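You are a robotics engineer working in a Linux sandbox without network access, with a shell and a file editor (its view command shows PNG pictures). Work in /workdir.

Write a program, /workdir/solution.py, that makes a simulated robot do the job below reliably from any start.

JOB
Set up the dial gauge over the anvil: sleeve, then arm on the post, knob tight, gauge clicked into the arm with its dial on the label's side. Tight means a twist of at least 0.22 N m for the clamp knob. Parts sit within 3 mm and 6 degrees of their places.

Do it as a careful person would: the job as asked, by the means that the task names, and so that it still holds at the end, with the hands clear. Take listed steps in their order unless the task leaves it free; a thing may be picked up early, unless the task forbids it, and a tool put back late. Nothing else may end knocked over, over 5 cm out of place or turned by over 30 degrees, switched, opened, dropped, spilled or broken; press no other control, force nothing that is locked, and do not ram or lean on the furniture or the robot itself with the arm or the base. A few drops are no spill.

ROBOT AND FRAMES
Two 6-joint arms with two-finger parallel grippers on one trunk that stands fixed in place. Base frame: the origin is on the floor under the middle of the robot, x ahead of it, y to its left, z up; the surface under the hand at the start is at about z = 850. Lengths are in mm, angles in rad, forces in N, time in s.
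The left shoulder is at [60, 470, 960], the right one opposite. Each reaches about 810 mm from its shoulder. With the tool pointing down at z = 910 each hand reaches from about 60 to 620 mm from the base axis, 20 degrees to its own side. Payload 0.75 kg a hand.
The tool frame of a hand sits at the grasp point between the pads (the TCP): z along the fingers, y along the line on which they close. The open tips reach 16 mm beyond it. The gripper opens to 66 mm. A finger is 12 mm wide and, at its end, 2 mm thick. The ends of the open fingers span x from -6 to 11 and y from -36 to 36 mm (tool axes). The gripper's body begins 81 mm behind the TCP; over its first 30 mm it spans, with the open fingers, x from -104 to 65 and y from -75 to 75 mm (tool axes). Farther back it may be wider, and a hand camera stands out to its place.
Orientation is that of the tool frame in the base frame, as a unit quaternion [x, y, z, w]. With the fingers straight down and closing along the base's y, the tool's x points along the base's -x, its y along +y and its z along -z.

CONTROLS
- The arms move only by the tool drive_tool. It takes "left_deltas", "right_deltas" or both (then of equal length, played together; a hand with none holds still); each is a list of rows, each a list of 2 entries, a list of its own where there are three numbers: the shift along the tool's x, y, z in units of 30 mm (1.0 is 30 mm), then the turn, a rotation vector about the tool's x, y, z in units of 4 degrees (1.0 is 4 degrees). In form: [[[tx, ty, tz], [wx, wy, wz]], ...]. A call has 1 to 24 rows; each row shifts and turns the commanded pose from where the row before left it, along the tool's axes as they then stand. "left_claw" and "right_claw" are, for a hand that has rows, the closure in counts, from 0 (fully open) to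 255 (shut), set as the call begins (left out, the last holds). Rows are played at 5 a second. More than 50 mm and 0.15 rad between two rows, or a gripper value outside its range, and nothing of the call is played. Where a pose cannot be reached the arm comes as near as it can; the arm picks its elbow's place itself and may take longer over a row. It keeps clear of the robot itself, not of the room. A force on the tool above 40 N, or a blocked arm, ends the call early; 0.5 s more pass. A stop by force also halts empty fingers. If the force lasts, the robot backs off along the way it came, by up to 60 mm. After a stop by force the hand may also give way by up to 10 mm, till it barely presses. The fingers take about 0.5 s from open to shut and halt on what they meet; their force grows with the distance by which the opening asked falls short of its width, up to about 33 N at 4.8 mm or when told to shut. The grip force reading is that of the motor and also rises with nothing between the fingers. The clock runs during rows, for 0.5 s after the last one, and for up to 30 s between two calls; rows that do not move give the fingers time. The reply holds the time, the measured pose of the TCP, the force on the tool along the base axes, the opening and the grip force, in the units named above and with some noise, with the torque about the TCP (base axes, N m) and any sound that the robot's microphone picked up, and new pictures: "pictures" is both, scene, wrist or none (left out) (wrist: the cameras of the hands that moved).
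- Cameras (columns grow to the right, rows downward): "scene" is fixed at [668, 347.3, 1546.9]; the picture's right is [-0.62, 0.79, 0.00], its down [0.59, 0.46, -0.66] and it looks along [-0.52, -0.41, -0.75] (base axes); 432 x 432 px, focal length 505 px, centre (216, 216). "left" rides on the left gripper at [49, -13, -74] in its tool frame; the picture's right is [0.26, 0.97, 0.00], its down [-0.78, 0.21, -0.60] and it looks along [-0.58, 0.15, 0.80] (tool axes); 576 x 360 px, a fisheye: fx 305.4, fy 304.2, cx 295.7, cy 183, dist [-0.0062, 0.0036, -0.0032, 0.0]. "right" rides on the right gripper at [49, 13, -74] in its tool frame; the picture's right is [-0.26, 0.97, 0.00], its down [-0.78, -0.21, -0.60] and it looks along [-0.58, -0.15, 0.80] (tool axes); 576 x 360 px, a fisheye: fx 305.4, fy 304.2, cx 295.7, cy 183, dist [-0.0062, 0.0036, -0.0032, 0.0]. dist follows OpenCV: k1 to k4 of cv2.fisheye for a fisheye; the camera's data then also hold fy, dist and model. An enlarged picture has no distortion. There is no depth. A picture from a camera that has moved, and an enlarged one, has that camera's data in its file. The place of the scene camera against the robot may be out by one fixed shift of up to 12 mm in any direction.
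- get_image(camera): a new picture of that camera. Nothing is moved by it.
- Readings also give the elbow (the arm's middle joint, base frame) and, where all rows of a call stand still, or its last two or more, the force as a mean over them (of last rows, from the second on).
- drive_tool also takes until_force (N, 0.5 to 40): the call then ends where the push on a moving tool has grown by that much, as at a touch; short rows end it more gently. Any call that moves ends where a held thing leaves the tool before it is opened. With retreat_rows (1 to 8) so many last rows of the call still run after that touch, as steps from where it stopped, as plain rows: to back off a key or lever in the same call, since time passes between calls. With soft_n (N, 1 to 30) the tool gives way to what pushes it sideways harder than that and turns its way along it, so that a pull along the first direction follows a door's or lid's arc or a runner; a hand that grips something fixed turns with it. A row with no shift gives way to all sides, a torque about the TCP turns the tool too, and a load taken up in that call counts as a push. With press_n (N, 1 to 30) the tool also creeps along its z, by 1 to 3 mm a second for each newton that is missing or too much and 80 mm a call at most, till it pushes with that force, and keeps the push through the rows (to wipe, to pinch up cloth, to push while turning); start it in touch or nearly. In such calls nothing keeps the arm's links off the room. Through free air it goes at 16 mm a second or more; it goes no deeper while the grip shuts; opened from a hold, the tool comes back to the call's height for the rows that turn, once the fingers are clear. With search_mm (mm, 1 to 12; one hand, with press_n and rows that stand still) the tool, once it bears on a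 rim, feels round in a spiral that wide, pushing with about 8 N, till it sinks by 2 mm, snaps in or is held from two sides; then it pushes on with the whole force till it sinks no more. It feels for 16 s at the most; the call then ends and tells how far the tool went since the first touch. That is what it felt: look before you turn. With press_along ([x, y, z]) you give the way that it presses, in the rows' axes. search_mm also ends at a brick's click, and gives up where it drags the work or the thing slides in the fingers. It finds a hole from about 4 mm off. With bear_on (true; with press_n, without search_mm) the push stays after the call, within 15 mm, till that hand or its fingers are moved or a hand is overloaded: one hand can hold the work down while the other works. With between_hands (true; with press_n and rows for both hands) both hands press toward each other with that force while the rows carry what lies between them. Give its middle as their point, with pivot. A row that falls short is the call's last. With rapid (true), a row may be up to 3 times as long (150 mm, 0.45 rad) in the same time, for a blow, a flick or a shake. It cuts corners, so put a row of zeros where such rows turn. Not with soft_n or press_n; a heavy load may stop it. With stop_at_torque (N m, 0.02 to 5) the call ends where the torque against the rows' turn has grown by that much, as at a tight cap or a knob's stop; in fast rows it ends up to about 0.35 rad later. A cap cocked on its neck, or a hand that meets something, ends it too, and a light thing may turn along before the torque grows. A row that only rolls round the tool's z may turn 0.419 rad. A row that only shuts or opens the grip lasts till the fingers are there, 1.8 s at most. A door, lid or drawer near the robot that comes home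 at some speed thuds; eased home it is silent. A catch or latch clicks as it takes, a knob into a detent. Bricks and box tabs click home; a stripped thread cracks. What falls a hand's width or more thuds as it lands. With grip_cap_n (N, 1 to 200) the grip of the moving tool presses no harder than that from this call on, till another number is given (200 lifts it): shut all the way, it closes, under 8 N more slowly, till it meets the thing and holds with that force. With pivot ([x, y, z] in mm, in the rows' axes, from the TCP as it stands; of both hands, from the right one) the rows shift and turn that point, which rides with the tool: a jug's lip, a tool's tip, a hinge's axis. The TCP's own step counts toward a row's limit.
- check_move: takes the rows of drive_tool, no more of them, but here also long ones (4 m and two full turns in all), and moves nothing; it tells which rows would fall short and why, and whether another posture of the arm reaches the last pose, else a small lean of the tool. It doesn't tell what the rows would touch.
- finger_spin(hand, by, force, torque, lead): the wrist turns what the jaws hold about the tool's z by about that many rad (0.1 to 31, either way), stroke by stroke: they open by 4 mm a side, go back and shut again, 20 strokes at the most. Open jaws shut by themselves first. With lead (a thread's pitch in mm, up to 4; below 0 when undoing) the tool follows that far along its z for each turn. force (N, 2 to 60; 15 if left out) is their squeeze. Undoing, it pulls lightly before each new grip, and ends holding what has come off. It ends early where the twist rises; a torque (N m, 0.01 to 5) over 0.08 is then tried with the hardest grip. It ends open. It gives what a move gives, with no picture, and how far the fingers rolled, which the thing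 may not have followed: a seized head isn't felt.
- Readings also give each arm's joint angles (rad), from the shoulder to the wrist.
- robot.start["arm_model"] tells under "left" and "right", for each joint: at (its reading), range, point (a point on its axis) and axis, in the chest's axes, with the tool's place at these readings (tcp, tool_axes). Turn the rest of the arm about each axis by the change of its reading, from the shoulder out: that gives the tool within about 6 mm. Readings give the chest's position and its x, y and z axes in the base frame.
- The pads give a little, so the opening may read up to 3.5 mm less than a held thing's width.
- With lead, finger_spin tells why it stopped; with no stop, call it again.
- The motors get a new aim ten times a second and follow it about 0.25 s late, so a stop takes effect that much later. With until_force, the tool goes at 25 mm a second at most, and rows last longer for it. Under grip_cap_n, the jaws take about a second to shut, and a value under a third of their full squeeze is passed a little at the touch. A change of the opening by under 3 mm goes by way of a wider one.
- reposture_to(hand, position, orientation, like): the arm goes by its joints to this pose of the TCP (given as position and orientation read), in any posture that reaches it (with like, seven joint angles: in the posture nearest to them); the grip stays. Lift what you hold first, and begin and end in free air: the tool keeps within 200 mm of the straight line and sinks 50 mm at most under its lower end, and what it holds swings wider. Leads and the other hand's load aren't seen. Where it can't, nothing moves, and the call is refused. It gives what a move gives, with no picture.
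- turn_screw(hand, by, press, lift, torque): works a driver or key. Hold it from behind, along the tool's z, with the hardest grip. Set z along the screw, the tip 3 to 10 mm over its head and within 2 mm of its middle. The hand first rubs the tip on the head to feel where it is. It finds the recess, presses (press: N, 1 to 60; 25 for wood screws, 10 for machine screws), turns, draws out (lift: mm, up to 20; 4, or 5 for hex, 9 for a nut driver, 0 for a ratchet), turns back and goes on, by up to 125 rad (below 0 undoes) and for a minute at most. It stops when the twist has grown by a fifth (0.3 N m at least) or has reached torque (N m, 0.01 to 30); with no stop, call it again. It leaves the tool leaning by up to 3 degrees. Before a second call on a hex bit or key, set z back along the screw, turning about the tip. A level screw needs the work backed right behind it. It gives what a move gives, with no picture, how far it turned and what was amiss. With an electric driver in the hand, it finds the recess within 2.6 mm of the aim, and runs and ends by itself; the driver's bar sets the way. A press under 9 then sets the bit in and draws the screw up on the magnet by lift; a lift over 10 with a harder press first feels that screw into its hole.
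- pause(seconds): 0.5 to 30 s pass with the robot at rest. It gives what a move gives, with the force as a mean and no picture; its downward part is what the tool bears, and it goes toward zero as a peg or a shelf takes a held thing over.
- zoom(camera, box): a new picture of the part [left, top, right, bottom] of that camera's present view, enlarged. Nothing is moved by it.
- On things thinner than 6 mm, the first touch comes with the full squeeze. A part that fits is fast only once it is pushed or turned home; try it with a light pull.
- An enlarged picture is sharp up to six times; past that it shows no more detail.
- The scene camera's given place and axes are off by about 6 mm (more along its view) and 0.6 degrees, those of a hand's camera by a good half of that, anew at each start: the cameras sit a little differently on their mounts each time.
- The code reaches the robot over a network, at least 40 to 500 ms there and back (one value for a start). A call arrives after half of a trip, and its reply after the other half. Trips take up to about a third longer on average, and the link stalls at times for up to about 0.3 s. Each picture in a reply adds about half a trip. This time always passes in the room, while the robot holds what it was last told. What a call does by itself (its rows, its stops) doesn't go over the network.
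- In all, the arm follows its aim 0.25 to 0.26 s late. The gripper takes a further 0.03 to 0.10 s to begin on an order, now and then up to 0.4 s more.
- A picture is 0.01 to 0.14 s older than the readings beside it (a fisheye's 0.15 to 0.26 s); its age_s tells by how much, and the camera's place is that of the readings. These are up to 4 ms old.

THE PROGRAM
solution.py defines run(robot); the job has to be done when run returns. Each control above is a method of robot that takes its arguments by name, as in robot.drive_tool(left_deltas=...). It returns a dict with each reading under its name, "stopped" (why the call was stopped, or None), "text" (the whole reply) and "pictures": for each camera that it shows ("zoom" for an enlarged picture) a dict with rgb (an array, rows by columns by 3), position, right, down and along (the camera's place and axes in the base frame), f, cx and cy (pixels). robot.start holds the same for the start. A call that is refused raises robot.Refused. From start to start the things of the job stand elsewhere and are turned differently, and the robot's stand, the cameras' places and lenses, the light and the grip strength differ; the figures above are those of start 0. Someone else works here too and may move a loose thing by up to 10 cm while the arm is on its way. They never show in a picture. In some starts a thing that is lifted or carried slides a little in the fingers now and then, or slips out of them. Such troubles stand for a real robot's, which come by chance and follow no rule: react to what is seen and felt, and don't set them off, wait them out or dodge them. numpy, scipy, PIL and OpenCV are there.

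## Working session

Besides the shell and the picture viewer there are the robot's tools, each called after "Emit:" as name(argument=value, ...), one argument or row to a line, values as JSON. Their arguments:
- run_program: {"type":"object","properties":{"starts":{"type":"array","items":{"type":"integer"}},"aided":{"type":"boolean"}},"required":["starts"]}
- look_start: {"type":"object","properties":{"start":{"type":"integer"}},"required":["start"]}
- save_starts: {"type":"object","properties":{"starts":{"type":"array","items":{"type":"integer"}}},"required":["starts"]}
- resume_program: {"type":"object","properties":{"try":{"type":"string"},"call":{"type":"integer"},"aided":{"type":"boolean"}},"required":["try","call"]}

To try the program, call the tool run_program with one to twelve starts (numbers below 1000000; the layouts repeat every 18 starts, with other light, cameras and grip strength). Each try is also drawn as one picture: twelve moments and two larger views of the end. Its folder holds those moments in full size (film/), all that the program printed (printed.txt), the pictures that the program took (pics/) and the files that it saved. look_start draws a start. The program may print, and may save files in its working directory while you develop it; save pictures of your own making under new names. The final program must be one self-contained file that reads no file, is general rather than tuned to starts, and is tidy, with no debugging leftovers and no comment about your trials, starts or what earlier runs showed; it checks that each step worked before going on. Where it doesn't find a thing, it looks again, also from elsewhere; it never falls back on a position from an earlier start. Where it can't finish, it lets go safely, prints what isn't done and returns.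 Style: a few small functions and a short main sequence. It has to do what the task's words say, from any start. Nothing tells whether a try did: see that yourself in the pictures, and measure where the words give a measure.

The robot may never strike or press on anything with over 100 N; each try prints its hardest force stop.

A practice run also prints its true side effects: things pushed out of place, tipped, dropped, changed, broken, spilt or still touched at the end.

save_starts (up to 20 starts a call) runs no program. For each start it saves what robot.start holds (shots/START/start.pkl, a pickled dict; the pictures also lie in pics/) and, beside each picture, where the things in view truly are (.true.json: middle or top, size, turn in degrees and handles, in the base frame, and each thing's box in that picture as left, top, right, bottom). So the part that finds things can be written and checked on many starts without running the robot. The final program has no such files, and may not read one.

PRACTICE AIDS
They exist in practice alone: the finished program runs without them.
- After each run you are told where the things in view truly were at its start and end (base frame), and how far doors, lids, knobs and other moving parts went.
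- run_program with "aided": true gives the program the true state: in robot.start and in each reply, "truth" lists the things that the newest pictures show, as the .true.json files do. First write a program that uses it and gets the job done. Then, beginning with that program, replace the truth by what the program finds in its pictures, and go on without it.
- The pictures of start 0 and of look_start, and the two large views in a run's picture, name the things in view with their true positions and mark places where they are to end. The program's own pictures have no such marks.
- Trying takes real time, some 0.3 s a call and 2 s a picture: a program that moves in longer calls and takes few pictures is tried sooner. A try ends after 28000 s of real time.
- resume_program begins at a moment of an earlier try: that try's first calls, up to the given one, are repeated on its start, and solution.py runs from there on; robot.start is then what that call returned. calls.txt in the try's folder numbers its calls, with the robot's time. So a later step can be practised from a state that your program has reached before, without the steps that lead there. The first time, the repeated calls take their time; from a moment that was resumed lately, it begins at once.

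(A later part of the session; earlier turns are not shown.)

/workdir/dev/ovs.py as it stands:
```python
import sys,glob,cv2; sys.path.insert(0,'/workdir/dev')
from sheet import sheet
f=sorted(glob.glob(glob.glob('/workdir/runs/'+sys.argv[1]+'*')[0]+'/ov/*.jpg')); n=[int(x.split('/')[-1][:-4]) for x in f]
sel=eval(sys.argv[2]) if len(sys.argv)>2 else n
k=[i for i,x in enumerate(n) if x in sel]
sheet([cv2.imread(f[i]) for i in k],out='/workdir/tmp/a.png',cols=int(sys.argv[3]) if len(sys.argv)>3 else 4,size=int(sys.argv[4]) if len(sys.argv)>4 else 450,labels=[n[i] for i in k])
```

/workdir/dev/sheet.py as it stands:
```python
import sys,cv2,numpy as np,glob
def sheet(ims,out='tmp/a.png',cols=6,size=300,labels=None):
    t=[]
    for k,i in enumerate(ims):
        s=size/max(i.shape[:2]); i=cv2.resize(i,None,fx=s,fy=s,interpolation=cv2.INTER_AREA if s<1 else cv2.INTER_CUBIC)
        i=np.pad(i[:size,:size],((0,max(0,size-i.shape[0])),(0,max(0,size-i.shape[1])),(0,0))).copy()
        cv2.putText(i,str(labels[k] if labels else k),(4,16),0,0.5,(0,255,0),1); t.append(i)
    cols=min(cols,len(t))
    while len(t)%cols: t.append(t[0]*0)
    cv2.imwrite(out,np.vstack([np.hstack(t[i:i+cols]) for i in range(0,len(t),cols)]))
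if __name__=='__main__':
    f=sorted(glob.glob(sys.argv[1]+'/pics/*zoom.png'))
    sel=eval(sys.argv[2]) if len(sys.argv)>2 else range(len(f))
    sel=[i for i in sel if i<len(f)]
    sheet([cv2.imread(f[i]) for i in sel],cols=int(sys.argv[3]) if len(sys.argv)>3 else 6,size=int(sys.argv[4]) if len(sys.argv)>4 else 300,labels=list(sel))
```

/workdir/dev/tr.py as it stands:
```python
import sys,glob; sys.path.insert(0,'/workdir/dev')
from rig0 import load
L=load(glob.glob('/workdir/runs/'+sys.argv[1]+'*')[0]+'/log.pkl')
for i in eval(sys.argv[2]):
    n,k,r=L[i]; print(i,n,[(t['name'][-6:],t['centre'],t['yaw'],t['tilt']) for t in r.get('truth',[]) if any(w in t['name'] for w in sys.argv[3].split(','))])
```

```bash
cd /workdir; ls runs | tail -5; cat runs/029_start0/printed.txt 2>/dev/null | tail; tail -5 runs/029_start0/out.txt; for r in 15 17 9; do echo == $r; grep -n "TROUBLE\|checkpoint" runs/029_start$r/out.txt | cut -c1-150; done
```

```text
028_start7
029_start0
029_start15
029_start17
029_start9
Trying again: the sleeve is not where it was.
Done: sleeve on the post.
Done: arm on the post.
Done: knob on its stud.
Done: knob tight.
Done: clamp checked.
Trying again: the gauge is not where it was.
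Trying again: the rest is not where it was.
Trying again: the rest is not where it was.
[564] TROUBLE insert the rest is not where it was
[564] TROUBLE fit_part the rest is not where it was
[564] BACK_OFF
[565]    drive l 7  [ 229.2  382.9 1130.8] err [ 3.2 -0.4 -0.7] F [-3.5  1.1 -4.3] tq -0.05 w 66.0  
[565] FIND rest
== 15
31:[18] checkpoint fit_partsleeve
87:[51] checkpoint fit_partarm
143:[85] checkpoint fit_partknob
200:[119] checkpoint tighten
434:[348] checkpoint check_clamp
440:[350] checkpoint fit_partgauge
== 17
45:[29] checkpoint fit_partsleeve
99:[62] checkpoint fit_partarm
182:[115] checkpoint fit_partknob
246:[156] checkpoint tighten
537:[442] checkpoint check_clamp
542:[444] TROUBLE check_clamp the clamped arm is not seen
== 9
33:[18] checkpoint fit_partsleeve
86:[49] checkpoint fit_partarm
177:[108] checkpoint fit_partknob
239:[146] checkpoint tighten
492:[393] checkpoint check_clamp
498:[395] checkpoint fit_partgauge
585:[453] TROUBLE inspect the gauge is not seen on the stand
586:[453] TROUBLE fit_part the gauge is not seen on the stand
716:[555] TROUBLE find the gauge was not found
829:[641] TROUBLE pick the gauge is not where it was
830:[641] TROUBLE fit_part the gauge is not where it was
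949:[734] TROUBLE find the gauge was not found
1015:[781] TROUBLE pick the gauge is not where it was
1016:[781] TROUBLE fit_part the gauge is not where it was
1121:[860] TROUBLE pick the gauge is not where it was
1122:[860] TROUBLE fit_part the gauge is not where it was
1184:[905] TROUBLE pick the gauge is not where it was
1185:[905] TROUBLE fit_part the gauge is not where it was
1241:[945] TROUBLE pick the gauge is not where it was
1242:[945] TROUBLE fit_part the gauge is not where it was
```

```bash
cd /workdir && sed -n '/FIT_PART gauge/,$p' runs/029_start9/out.txt | grep -v "drive . [0-9]*  \[.*[0-9]  $" | cut -c1-210 | head -90
```

```text
[395] FIT_PART gauge
[395] checkpoint fit_partgauge
[395] NEXT_MOVE gauge
[395]   gauge right -30 open 66.0 at [386.8 -14.0 860.0] tool z [ 0.6 -0.3 -0.8] -> None [335.0 -80.0 860.0] [ 0.4 -0.5 -0.8]
[395] PICK
[400]   see r stand 0.83 157 [-0.3 -1.5 -0.6  0.5 -1.1 -0.9] 
[400]   see r gauge 0.69 336 [ 1.6  0.1 -0.4  0.1  0.5  0.0] 
[400]   see r gauge 0.69 336 [ 0.6 -0.1 -0.4  0.1  0.5  0.1] 
[400]   see r rest 0.64 304 [-1.2  1.4 -0.2 -0.4 -0.3  0.3] 
[405]   see r gauge 0.63 420 [-0.3  0.2  0.1 -0.1  0.0 -0.2] 
[411]   see r gauge 0.61 458 [-0.5  0.6 -0.0 -0.1 -0.1  0.2] 
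[411] PUT_DOWN right
[414]   see r gauge 0.66 458 [-0.0  0.0 -0.0  0.0 -0.0  0.0] 
[414]   see r stand out of view
[416]    drive r 8 {'press_n': 3} [334.8 -74.9 870.3] err [ 1.7  2.3 -4.8] F [-0.7  0.0  5.3] tq 0.07 w 53.2  
[416] RELEASE right
[418] NEXT_MOVE gauge
[418]   gauge right -4 open 66.0 at [336.8 -77.6 861.2] tool z [-0.1  0.1 -1.0] -> stand [450.3  36.0 975.0] [ 1.0  0.0 -0.2]
[418] PICK
[422]   see r stand out of view
[422]   see r gauge 0.74 448 [-0.2  2.4  0.5 -1.5  0.3  0.8] 
[422]   see r gauge 0.74 448 [ 0.0  1.5  1.7 -1.2  0.0 -0.0] 
[422]   see r rest out of view
[425]   see r gauge 0.74 435 [ 0.4 -0.0  0.3  0.0 -0.1  0.0] 
[433]   see r gauge 0.60 391 [ 0.2 -0.0  0.0 -0.2  0.3 -0.1] 
[433] INSERT right stand
[436]   see r gauge 0.67 392 [ 0.1 -0.0 -0.0  0.2 -0.2  0.4] 
[436]   see r stand 0.81 893 [ 3.7 -4.7 -2.5  1.7  0.0 -0.3] 
[440]   see r gauge 0.69 392 [ 0.0 -0.0  0.0 -0.5  0.1  0.0] 
[440]   see r stand 0.84 860 [-0.2 -0.7  0.6  0.2 -0.1  0.0] 
[440] LINE_UP right stand
[446]   see r gauge 0.66 392 [-0.0 -0.0  0.0  0.2 -0.2  0.0] 
[446]   see r stand 0.84 788 [-0.2  0.2  0.3  0.1 -0.0  0.0] 
[446]   miss 0.7 up 1.2 ang 0.3
[447]    drive r 22 {'press_n': 4} [438.7  36.2 974.5] err [ -0.0   0.8 -51.8] F [-2.2 -1.6  5.3] tq 0.19 w 53.2  
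[447]   miss 0.6 up 1.1 ang 0.9
[447]   miss 0.6 up 1.1 ang 0.9
[447]   miss 0.6 up 1.1 ang 0.9
[448]    drive r 8 {'press_n': 12} [438.8  36.5 973.3] err [ 0.1  0.3 -1.2] F [-8.0 -8.3 10.5] tq 0.55 w 53.2  heard: snap
[449]   see r gauge 0.61 342 [-0.1 -0.0  0.2 -0.1  1.6  0.2] 
[449]   see r stand 0.82 366 [ 0.1  0.7  0.7  0.0 -0.1 -0.2] 
[449] RELEASE right
[451] INSPECT right gauge
[452]    drive r 8  [381.9 -23.7 985.7] err [  2.1  -1.1 -21.0] F [ 3.7  9.1 -2.6] tq 0.08 w 65.9  heard: pop
[453]   see r stand 0.77 543 [-0.5  0.3  0.1 -0.1 -0.2  0.5] 
[453]   see r gauge 0.22 383 [-0.9  1.5 -0.8  0.8  0.5 -1.5] REJECTED
[453] TROUBLE inspect the gauge is not seen on the stand
[453] TROUBLE fit_part the gauge is not seen on the stand
[453] BACK_OFF
[455] FIND gauge
[461]   see l stand 0.67 895 [-0.0 -2.5  0.4  1.2 -0.1  0.8] 
[461]   scan l gauge 0.21 - hint [450.6  36.0] 5s
[466]   see r stand 0.62 982 [-5.7  4.1 -2.1 -0.7  0.7  0.9] 
[466]   scan r gauge 0.17 - hint [617.2 427.4] 7s
[471]   see l stand out of view
[471]   scan l gauge 0.00 - hint [617.2 427.4] 4s
[474]   see l stand 0.75 1197 [ 1.8 -0.6 -2.7  0.4  0.5  0.0] 
[474]   scan l gauge 0.19 - hint [617.2 427.4] 5s
[477]   see l stand out of view
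[477]   scan l gauge 0.00 - hint [617.2 427.4] 3s
[482]   see r stand 0.69 1295 [ 0.3  2.4 -0.8 -0.2  0.0 -0.0] 
[482]   scan r gauge 0.31 - hint [617.2 427.4] 5s
[487]   see l stand out of view
[487]   scan l gauge 0.00 - hint [617.2 427.4] 3s
[490]   see l stand 0.74 748 [ 0.9 -0.8  1.1 -0.5 -0.3  0.0] 
[490]   scan l gauge 0.00 - hint [570.3 193.4] 4s
[493]   see l stand 0.90 300 [-1.5 -1.0 -1.1  0.2 -0.4 -0.0] 
[493]   scan l gauge 0.00 - hint [570.3 193.4] 4s
[498]   see r stand out of view
[498]   scan r gauge 0.20 - hint [570.3 193.4] 5s
[503]   see l stand 0.89 241 [-0.1  1.2  2.3  0.1  0.6 -0.3] 
[503]   scan l gauge 0.00 - hint [570.3 193.4] 4s
[506]   see l stand 0.74 1089 [ 4.1 -0.2 -1.2 -0.2 -0.3  0.2] 
[506]   scan l gauge 0.17 - hint [570.3 193.4] 5s
[509]   see l stand 0.74 538 [-4.1  1.9  1.2  0.1  0.6 -0.0] 
[509]   scan l gauge 0.22 - hint [646.8 -61.8] 9s
[512]   see l stand 0.64 844 [ 0.2 -1.2  1.0 -0.1 -0.2  0.1] 
[512]   scan l gauge 0.11 - hint [646.8 -61.8] 5s
[515]   see l stand 0.76 720 [ 1.3  0.5 -0.3 -0.3 -0.3  0.1] 
[515]   scan l gauge 0.24 - hint [646.8 -61.8] 6s
[518]   see l stand 0.82 359 [ 1.6 -4.1  1.8  0.7  0.4  0.2] 
[518]   scan l gauge 0.34 - hint [646.8 -61.8] 6s
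[523]   see r stand 0.56 1040 [-0.8  1.4  0.0  0.1  0.1  0.2] 
[523]   scan r gauge 0.21 - hint [614.2 360.9] 7s
[528]   see l stand out of view
[528]   scan l gauge 0.00 - hint [614.2 360.9] 5s
[531]   see l stand 0.76 871 [-2.0  1.8 -3.9 -0.7 -0.8 -0.1] 
[531]   scan l gauge 0.50 - hint [440.2 -62.7] 6s
[536]   see r stand 0.62 925 [ 1.4 -2.6  0.9 -0.1  0.1  0.0] 
[536]   scan r gauge 0.22 - hint [621.0 437.4] 6s
```

```bash
cd /workdir && for r in 15 17 0 9; do echo == $r; ls -l --time-style=full-iso runs/029_start$r/ | awk '{print $6,substr($7,1,8),$9}' | grep -v '^ *$' | tr '\n' ';'; echo; ls -l --time-style=full-iso runs/029_start$r/ov | awk 'NR==2{print $7,$9} END{print $7,$9}'; done; ps aux --sort=-%cpu | head -5; free -m
```

```text
== 15
1970-01-01 00:00:00 calls.txt;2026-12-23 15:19:58 ck_check_clamp.pkl;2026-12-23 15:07:40 ck_fit_partarm.pkl;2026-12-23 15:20:01 ck_fit_partgauge.pkl;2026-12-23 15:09:05 ck_fit_partknob.pkl;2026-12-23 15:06:14 ck_fit_partsleeve.pkl;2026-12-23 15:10:10 ck_tighten.pkl;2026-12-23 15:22:16 film;1970-01-01 00:00:00 film.png;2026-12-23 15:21:54 log.pkl;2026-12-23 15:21:54 out.txt;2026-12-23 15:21:47 ov;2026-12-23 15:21:47 pics;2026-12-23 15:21:48 printed.txt;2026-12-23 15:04:17 solution.py;
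15:04:58.791981319 005.jpg
15:21:48.241442171 397.jpg
== 17
1970-01-01 00:00:00 calls.txt;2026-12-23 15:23:44 ck_check_clamp.pkl;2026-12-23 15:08:02 ck_fit_partarm.pkl;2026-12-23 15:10:04 ck_fit_partknob.pkl;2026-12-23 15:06:55 ck_fit_partsleeve.pkl;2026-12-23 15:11:34 ck_tighten.pkl;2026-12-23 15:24:21 film;1970-01-01 00:00:00 film.png;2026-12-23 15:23:53 log.pkl;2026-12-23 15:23:53 out.txt;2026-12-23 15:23:49 ov;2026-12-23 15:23:49 pics;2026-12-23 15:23:53 printed.txt;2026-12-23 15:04:19 solution.py;
15:05:04.399983275 005.jpg
15:23:50.114909177 444.jpg
== 0
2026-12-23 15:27:02 ck_check_clamp.pkl;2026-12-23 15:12:44 ck_fit_partarm.pkl;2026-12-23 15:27:07 ck_fit_partgauge.pkl;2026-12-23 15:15:54 ck_fit_partknob.pkl;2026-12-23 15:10:24 ck_fit_partsleeve.pkl;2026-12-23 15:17:42 ck_tighten.pkl;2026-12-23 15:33:32 log.pkl;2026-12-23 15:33:32 out.txt;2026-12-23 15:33:29 ov;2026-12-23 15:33:29 pics;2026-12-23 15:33:29 printed.txt;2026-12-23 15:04:19 solution.py;
15:05:05.875933287 005.jpg
15:33:29.691458282 564.jpg
== 9
1970-01-01 00:00:00 calls.txt;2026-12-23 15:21:19 ck_check_clamp.pkl;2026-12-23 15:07:18 ck_fit_partarm.pkl;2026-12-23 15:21:22 ck_fit_partgauge.pkl;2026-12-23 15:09:17 ck_fit_partknob.pkl;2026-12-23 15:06:15 ck_fit_partsleeve.pkl;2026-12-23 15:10:37 ck_tighten.pkl;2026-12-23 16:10:10 film;1970-01-01 00:00:00 film.png;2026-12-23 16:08:18 log.pkl;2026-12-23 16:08:18 out.txt;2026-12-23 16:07:57 ov;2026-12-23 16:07:57 pics;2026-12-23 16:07:57 printed.txt;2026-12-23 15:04:18 solution.py;
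15:05:17.415945929 005.jpg
16:07:57.972770582 945.jpg
USER       PID %CPU %MEM    VSZ   RSS TTY      STAT START   TIME COMMAND
root         1  0.2  0.3  65300 13212 ?        S<Ll 08:48   2:00 /process_api --firecracker-init --addr 0.0.0.0:2024 --max-ws-buffer-size 32768 --block-local-connections --log-vsock-port 5002 --control-vsock-port 5001 --listen-vsock-port 2024 --tcp-readiness-only --auth-required
root      5665  0.1  0.0      0     0 ?        I    22:51   0:04 [kdamond.0]
root        15  0.0  0.0      0     0 ?        R    08:48   0:04 [rcu_preempt]
               total        used        free      shared  buff/cache   available
Mem:            3984         266        3808          13          66        3718
Swap:              0           0           0
```

```bash
cd /workdir && sed -n '/FIT_PART gauge/,$p' runs/029_start0/out.txt | grep -v "drive . [0-9]*  \[.*[0-9]  $" | cut -c1-210 | head -70; sed -n '/CHECK_CLAMP/,$p' runs/029_start17/out.txt | cut -c1-200
```

```text
[464] FIT_PART gauge
[464] checkpoint fit_partgauge
[464] NEXT_MOVE gauge
[464]   gauge right -33 open 66.0 at [ 556.1 -113.3  874.5] tool z [ 0.3 -0.0 -0.9] -> None [ 260.0 -120.0  860.0] [ 0.5 -0.2 -0.9]
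[464] PICK
[469]   see r stand out of view
[469]   see r gauge 0.17 476 [  2.9  -5.5   4.8   0.1  -0.4 -15.7] REJECTED
[469] TROUBLE pick the gauge is not where it was
[469] TROUBLE fit_part the gauge is not where it was
[469] BACK_OFF
[471] FIND gauge
[474]   see r stand 0.90 169 [ 4.6  2.7  3.0 -1.5 -0.8  1.4] 
[474]   scan r gauge 0.14 - hint [ 556.1 -113.3] 6s
[479]   see l stand 0.84 873 [-0.6  0.8  0.2 -1.0  0.6 -0.2] 
[479]   scan l gauge 0.00 [305.9 -33.3 858.9] [ 46.0 -80.6  45.7] hint [305.9 -33.3] 8s
[479] FIT_PART gauge
[479] NEXT_MOVE gauge
[479]   gauge right -42 open 66.0 at [305.8 -33.3 861.0] tool z [ 0.3  0.4 -0.9] -> rest [ 392.8 -118.7  934.3] [ 0.7 -0.5 -0.5]
[479] PICK
[484]   see r stand 0.71 1029 [ 1.9 -4.8 -0.4  1.0 -0.1  0.7] 
[484]   see r gauge 0.57 246 [-0.2  0.2  0.1  0.1  0.4  1.0] 
[484]   see r gauge 0.57 246 [ 0.5 -0.2  0.1  0.1  0.4  0.0] 
[484]   see r rest 0.53 113 [-3.8  3.7 -0.5  0.0  0.1 -1.7] 
[488]   see r gauge 0.59 342 [ 0.1  0.3  0.5 -0.0 -0.1  0.2] 
[495]   see r gauge 0.57 318 [ 0.6 -0.9  0.0 -0.2  0.1 -0.1] 
[495] INSERT right rest
[499]   see r gauge 0.56 328 [ 0.1 -0.0 -0.1 -0.1  0.2 -0.2] 
[499]   see r rest 0.85 199 [-2.6 -3.8 -2.5 -0.5  1.8 -1.5] 
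[503]   see r gauge 0.48 316 [-0.1  0.2  0.2 -1.1  1.9  0.2] 
[503]   see r gauge 0.34 327 [ 3.3 -1.4  0.2  3.3  4.9 -3.1] REJECTED
[503]   see r gauge 0.48 316 [-0.0  0.5 -1.6 -9.1 -6.5 -2.1] 
[503]   see r gauge 0.26 254 [ 8.4 -1.2  4.2  0.6 -0.8 -0.2] REJECTED
[503]   see r gauge 0.16 305 [-4.9  2.2 -1.1  0.8 -0.4 -2.8] REJECTED
[503]   see r gauge 0.28 235 [ 2.2  9.6 -3.5  1.5  7.0  2.4] REJECTED
[503]   see r gauge 0.19 287 [-2.6 -0.5  1.3  1.0 -0.8 -0.1] REJECTED
[503]   see r rest 0.68 192 [ 3.0  3.4  0.2 -0.7  1.1  0.0] 
[503] LINE_UP right rest
[507]   see r gauge 0.49 317 [ 0.0 -0.0 -0.0 -0.1 -0.1  0.0] 
[507]   see r gauge 0.34 316 [ 1.7 -1.5  0.3  7.0  2.8  1.1] REJECTED
[507]   see r gauge 0.49 316 [ 0.3  0.4 -1.8 -8.0 -8.4 -3.0] 
[507]   see r gauge 0.26 298 [ 8.7 -1.8  3.5  0.6 -0.3 -0.6] REJECTED
[507]   see r gauge 0.16 310 [-4.0  1.4 -1.0 -1.0  2.0 -0.0] REJECTED
[507]   see r gauge 0.19 251 [-3.4  2.5 -2.6  1.6 -1.6  0.7] REJECTED
[507]   see r gauge 0.21 274 [-1.2 -0.5  0.9  2.2 -0.8 -2.6] REJECTED
[507]   see r rest 0.68 170 [ 0.2  0.5 -0.2 -0.0  0.1 -0.0] 
[507]   miss 1.0 up 0.2 ang 0.2
[513]   see r gauge 0.49 317 [-0.0  0.0 -0.0 -0.1 -0.1 -0.1] 
[513]   see r gauge 0.50 312 [-0.1 -0.7  1.6 10.2  5.8  3.3] 
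[513]   see r gauge 0.49 316 [ 0.2  0.4 -1.8 -8.0 -8.3 -3.1] 
[513]   see r gauge 0.25 284 [ 7.5 -1.7  3.0  1.1  4.1 -0.1] REJECTED
[513]   see r gauge 0.17 309 [-3.9  1.5 -0.8 -0.5  2.4 -0.3] REJECTED
[513]   see r gauge 0.18 244 [-5.8  2.5 -2.3  2.2  1.8  1.2] REJECTED
[513]   see r gauge 0.20 272 [-3.2 -0.4  1.7  2.0 -0.6 -3.2] REJECTED
[513]   see r rest 0.67 168 [ 0.0 -0.3  0.0 -0.1  0.1  0.0] 
[513]   miss 0.6 up -0.8 ang 0.4
[514]    drive r 22 {'press_n': 4} [ 385.5 -112.3  980.8] err [ 0.6 -0.7 -7.8] F [-1.1  0.5  5.3] tq 0.14 w 54.1  
[514]   miss 0.8 up 45.3 ang 1.0
[515]    drive r 8 {'press_n': 8, 'search_mm': 3} [ 372.1 -110.6  951.6] err [ 0.0 -0.0  0.0] F [0.3 1.5 0.3] tq 0.07 w 54.1 stopped in row 8 (right hand): it sank and bears again, or is held from two sides; th
[515]   miss 12.9 up 16.1 ang 1.1
[516]    drive r 8 {'press_n': 8, 'search_mm': 3} [ 369.4 -114.6  942.1] err [ 0.0 -0.0  0.0] F [-2.3 -5.4 -1.8] tq 0.06 w 54.1 stopped in row 8 (right hand): it sank and bears again, or is held from two sides;
[517]   see r gauge 0.42 256 [ 2.2 -1.3  1.5  3.2  2.3 -2.3] 
[517]   see r gauge 0.31 267 [ 3.6 -2.7 -0.2 -0.4  3.6 -0.7] REJECTED
[517]   see r gauge 0.63 240 [-0.3 -0.4  1.8  0.5 -3.0 -0.8] 
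[517]   see r rest 0.05 143 [-0.0  2.3  0.6  0.1 -0.0  0.0] REJECTED
[517] TROUBLE insert the rest is not where it was
[517] TROUBLE fit_part the rest is not where it was
[517] BACK_OFF
[518] FIND rest
[524]   see l stand 0.86 893 [-0.1  0.3 -0.0  0.0  0.2 -0.0] 
[524]   scan l rest 0.30 - hint [ 386.1 -117.6] 3s
[442] CHECK_CLAMP
[442] checkpoint check_clamp
[443]    drive r 8  [ 387.7 -103.9 1052.2] err [ 0.1 -3.1  4.8] F [5.5 5.0 0.8] tq 0.05 w 48.5  
[444]   see r stand 0.89 135 [-1.9 -0.7  4.1  0.6 -1.0  0.1] 
[444]   see r arm 0.75 444 [-2.4  3.1  0.2 -0.1  0.1 -2.4] 
[444]   see r knob 0.32 132 [ 23.5 -14.0   1.5  -0.4   0.2  18.1] REJECTED
[444] TROUBLE check_clamp the clamped arm is not seen
[444] BACK_OFF
[445]    drive l 4  [ 229.0  382.5 1078.3] err [ 1.9 -1.1  2.0] F [0.8 0.0 0.8] tq -0.04 w 59.6  
[446]    drive r 4  [ 389.2 -104.1 1047.8] err [-0.9 -0.8 -0.6] F [5.5 3.4 1.6] tq 0.05 w 60.3  
[446] CHECK_CLAMP
```

```bash
cd /workdir
export OMP_NUM_THREADS=1 OPENBLAS_NUM_THREADS=1; tail -12 runs/029_start0/out.txt | cut -c1-170; grep -n "drive r" runs/029_start0/out.txt | tail -4 | cut -c1-150; cat dev/replay.py; ls -l --time-style=full-iso runs/028_start7/ | awk '{print substr($7,1,8),$9}' | tr '\n' ';'
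```

```text
[560]   see r gauge 0.72 133 [-0.4  1.2  1.6 -0.0  0.1 -0.3] 
[560] INSERT right rest
[561]    drive r 24  [ 315.2 -113.3 1023.4] err [-0.1 -3.0 -4.1] F [-6.9 -4.3 -2.6] tq -0.08 w 54.1  
[562]    drive r 21  [ 382.1 -123.5 1081.4] err [ 0.7 -1.8 -7.7] F [-9.4 -3.7 -2.8] tq -0.12 w 54.1  
[563]    drive r 2  [ 383.2 -121.7 1083.5] err [ 1.8 -0.0 -5.6] F [ 0.5  0.2 -2.6] tq -0.15 w 54.1  
[564]   see r gauge 0.67 134 [ 0.2  0.0 -0.1  0.2  0.3  0.3] 
[564]   see r rest out of view
[564] TROUBLE insert the rest is not where it was
[564] TROUBLE fit_part the rest is not where it was
[564] BACK_OFF
[565]    drive l 7  [ 229.2  382.9 1130.8] err [ 3.2 -0.4 -0.7] F [-3.5  1.1 -4.3] tq -0.05 w 66.0  
[565] FIND rest
755:[559]    drive r 7  [ 263.3 -164.9  923.6] err [-0.4 -0.5 -1.3] F [ 0.5  0.8 -5.8] tq 0.02 w 54.1  
758:[561]    drive r 24  [ 315.2 -113.3 1023.4] err [-0.1 -3.0 -4.1] F [-6.9 -4.3 -2.6] tq -0.08 w 54.1  
759:[562]    drive r 21  [ 382.1 -123.5 1081.4] err [ 0.7 -1.8 -7.7] F [-9.4 -3.7 -2.8] tq -0.12 w 54.1  
760:[563]    drive r 2  [ 383.2 -121.7 1083.5] err [ 1.8 -0.0 -5.6] F [ 0.5  0.2 -2.6] tq -0.15 w 54.1  
"""replay a run's log through its code version to dump the fits: python3 dev/replay.py RUN"""
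import sys,glob,pickle,os; sys.path.insert(0,'/workdir/dev')
from rig0 import load
import main as M
folder=glob.glob('/workdir/runs/'+sys.argv[1]+'*')[0]; L=load(folder+'/log.pkl')
class End(Exception): pass
class R:
    start=L[0][2]; n=0; Refused=End
    def __getattr__(s,name):
        def call(**k):
            R.n+=1
            if R.n>=len(L) or L[R.n][0]!=name or R.n>int(sys.argv[2]): raise End
            return L[R.n][2]
        return call
D=[]; sight=M.Cell.sight
def sight2(self,hand,view,thing,*a):
    r=sight(self,hand,view,thing,*a)
    D.append(dict(n=R.n,thing=thing.name,pose=None if r is None else M.inv(view.pose)@r,mount=hand.mount,width=hand.width,cam=view.pose,tool=hand.pose,held=hand.held and hand.held.name,mounted={t.name:p for t,p in self.mounted.items()},poses={t.name:t.pose for t in self.things})); return r
M.Cell.sight=sight2
try: M.run(R())
except End: pass
pickle.dump(D,open(folder+'/fits.pkl','wb')); print(len(D),R.n)
 ;00:00:00 calls.txt;14:38:30 ck_check_clamp.pkl;14:24:27 ck_fit_partarm.pkl;14:38:34 ck_fit_partgauge.pkl;14:25:51 ck_fit_partknob.pkl;14:23:10 ck_fit_partsleeve.pkl;14:28:08 ck_tighten.pkl;14:41:18 film;00:00:00 film.png;14:40:45 log.pkl;14:40:45 out.txt;14:40:37 ov;14:40:37 pics;14:26:37 printed.txt;14:21:37 solution.py;
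```

```bash
cd /workdir && grep "^\[4\(4[6-9]\|5[0-4]\)\]" runs/029_start9/out.txt | cut -c1-170; python3 dev/tr.py 029_start9 'range(446,454)' 'dial,stand'; python3 dev/ovs.py 029_start9 '[436,440,446,449,453,461]' 3 450; cp tmp/a.png tmp/b.png;  python3 dev/tr.py 029_start0 'range(512,518)' 'dial,rest'; python3 dev/ovs.py 029_start0 '[495,499,503,513,517,524]' 3 450
```

```text
[446]   see r gauge 0.66 392 [-0.0 -0.0  0.0  0.2 -0.2  0.0] 
[446]   see r stand 0.84 788 [-0.2  0.2  0.3  0.1 -0.0  0.0] 
[446]   miss 0.7 up 1.2 ang 0.3
[447]    drive r 22 {'press_n': 4} [438.7  36.2 974.5] err [ -0.0   0.8 -51.8] F [-2.2 -1.6  5.3] tq 0.19 w 53.2  
[447]   miss 0.6 up 1.1 ang 0.9
[447]   miss 0.6 up 1.1 ang 0.9
[447]   miss 0.6 up 1.1 ang 0.9
[448]    drive r 8 {'press_n': 12} [438.8  36.5 973.3] err [ 0.1  0.3 -1.2] F [-8.0 -8.3 10.5] tq 0.55 w 53.2  heard: snap
[449]   see r gauge 0.61 342 [-0.1 -0.0  0.2 -0.1  1.6  0.2] 
[449]   see r stand 0.82 366 [ 0.1  0.7  0.7  0.0 -0.1 -0.2] 
[449] RELEASE right
[450]    drive r 4  [438.8  37.4 957.0] err [  0.0   1.5 -15.7] F [-1.4 -0.2  1.7] tq 0.14 w 65.9  
[451]    drive r 5  [439.8  37.4 986.7] err [  1.0  -0.0 -25.3] F [-0.1  0.1 -4.7] tq -0.07 w 65.9  
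[451] INSPECT right gauge
[452]    drive r 8  [381.9 -23.7 985.7] err [  2.1  -1.1 -21.0] F [ 3.7  9.1 -2.6] tq 0.08 w 65.9  heard: pop
[453]   see r stand 0.77 543 [-0.5  0.3  0.1 -0.1 -0.2  0.5] 
[453]   see r gauge 0.22 383 [-0.9  1.5 -0.8  0.8  0.5 -1.5] REJECTED
[453] TROUBLE inspect the gauge is not seen on the stand
[453] TROUBLE fit_part the gauge is not seen on the stand
[453] BACK_OFF
[454]    drive l 4  [ 228.7  382.7 1080.5] err [-0.6 -0.1 -2.0] F [-0.5  0.2  0.2] tq 0.02 w 61.3  
446 zoom [(' gauge', [448.0, 34.0, 1008.0], -89.0, 1), (' stand', [450.0, 69.0, 902.0], -86.0, 0)]
447 drive_tool [(' gauge', [448.0, 35.0, 955.0], -89.0, 0), (' stand', [450.0, 69.0, 902.0], -86.0, 0)]
448 drive_tool [(' gauge', [448.0, 35.0, 954.0], -89.0, 0), (' stand', [450.0, 69.0, 902.0], -86.0, 0)]
449 zoom [(' gauge', [448.0, 35.0, 954.0], -89.0, 0), (' stand', [450.0, 69.0, 902.0], -86.0, 0)]
450 drive_tool [(' gauge', [448.0, 35.0, 954.0], -89.0, 0), (' stand', [450.0, 69.0, 902.0], -86.0, 0)]
451 drive_tool [(' gauge', [448.0, 35.0, 954.0], -89.0, 0), (' stand', [450.0, 69.0, 902.0], -86.0, 0)]
452 drive_tool [(' gauge', [448.0, 35.0, 953.0], -12.0, 0), (' stand', [449.0, 69.0, 902.0], -86.0, 0)]
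453 zoom [(' gauge', [448.0, 35.0, 953.0], -12.0, 0), (' stand', [449.0, 69.0, 902.0], -86.0, 0)]
512 drive_tool [(' gauge', [399.0, -121.0, 964.0], 46.0, 3), ('e rest', [390.0, -120.0, 876.0], -90.0, 0)]
513 zoom [(' gauge', [399.0, -121.0, 964.0], 46.0, 3), ('e rest', [390.0, -120.0, 876.0], -90.0, 0)]
514 drive_tool [(' gauge', [400.0, -122.0, 957.0], 46.0, 3), ('e rest', [390.0, -120.0, 876.0], -90.0, 0)]
515 drive_tool [(' gauge', [384.0, -119.0, 930.0], 48.0, 9), ('e rest', [381.0, -114.0, 876.0], -89.0, 0)]
516 drive_tool [(' gauge', [381.0, -123.0, 921.0], 49.0, 9), ('e rest', [380.0, -118.0, 878.0], -87.0, 3)]
517 zoom [(' gauge', [381.0, -123.0, 921.0], 49.0, 9), ('e rest', [380.0, -118.0, 878.0], -87.0, 3)]
```

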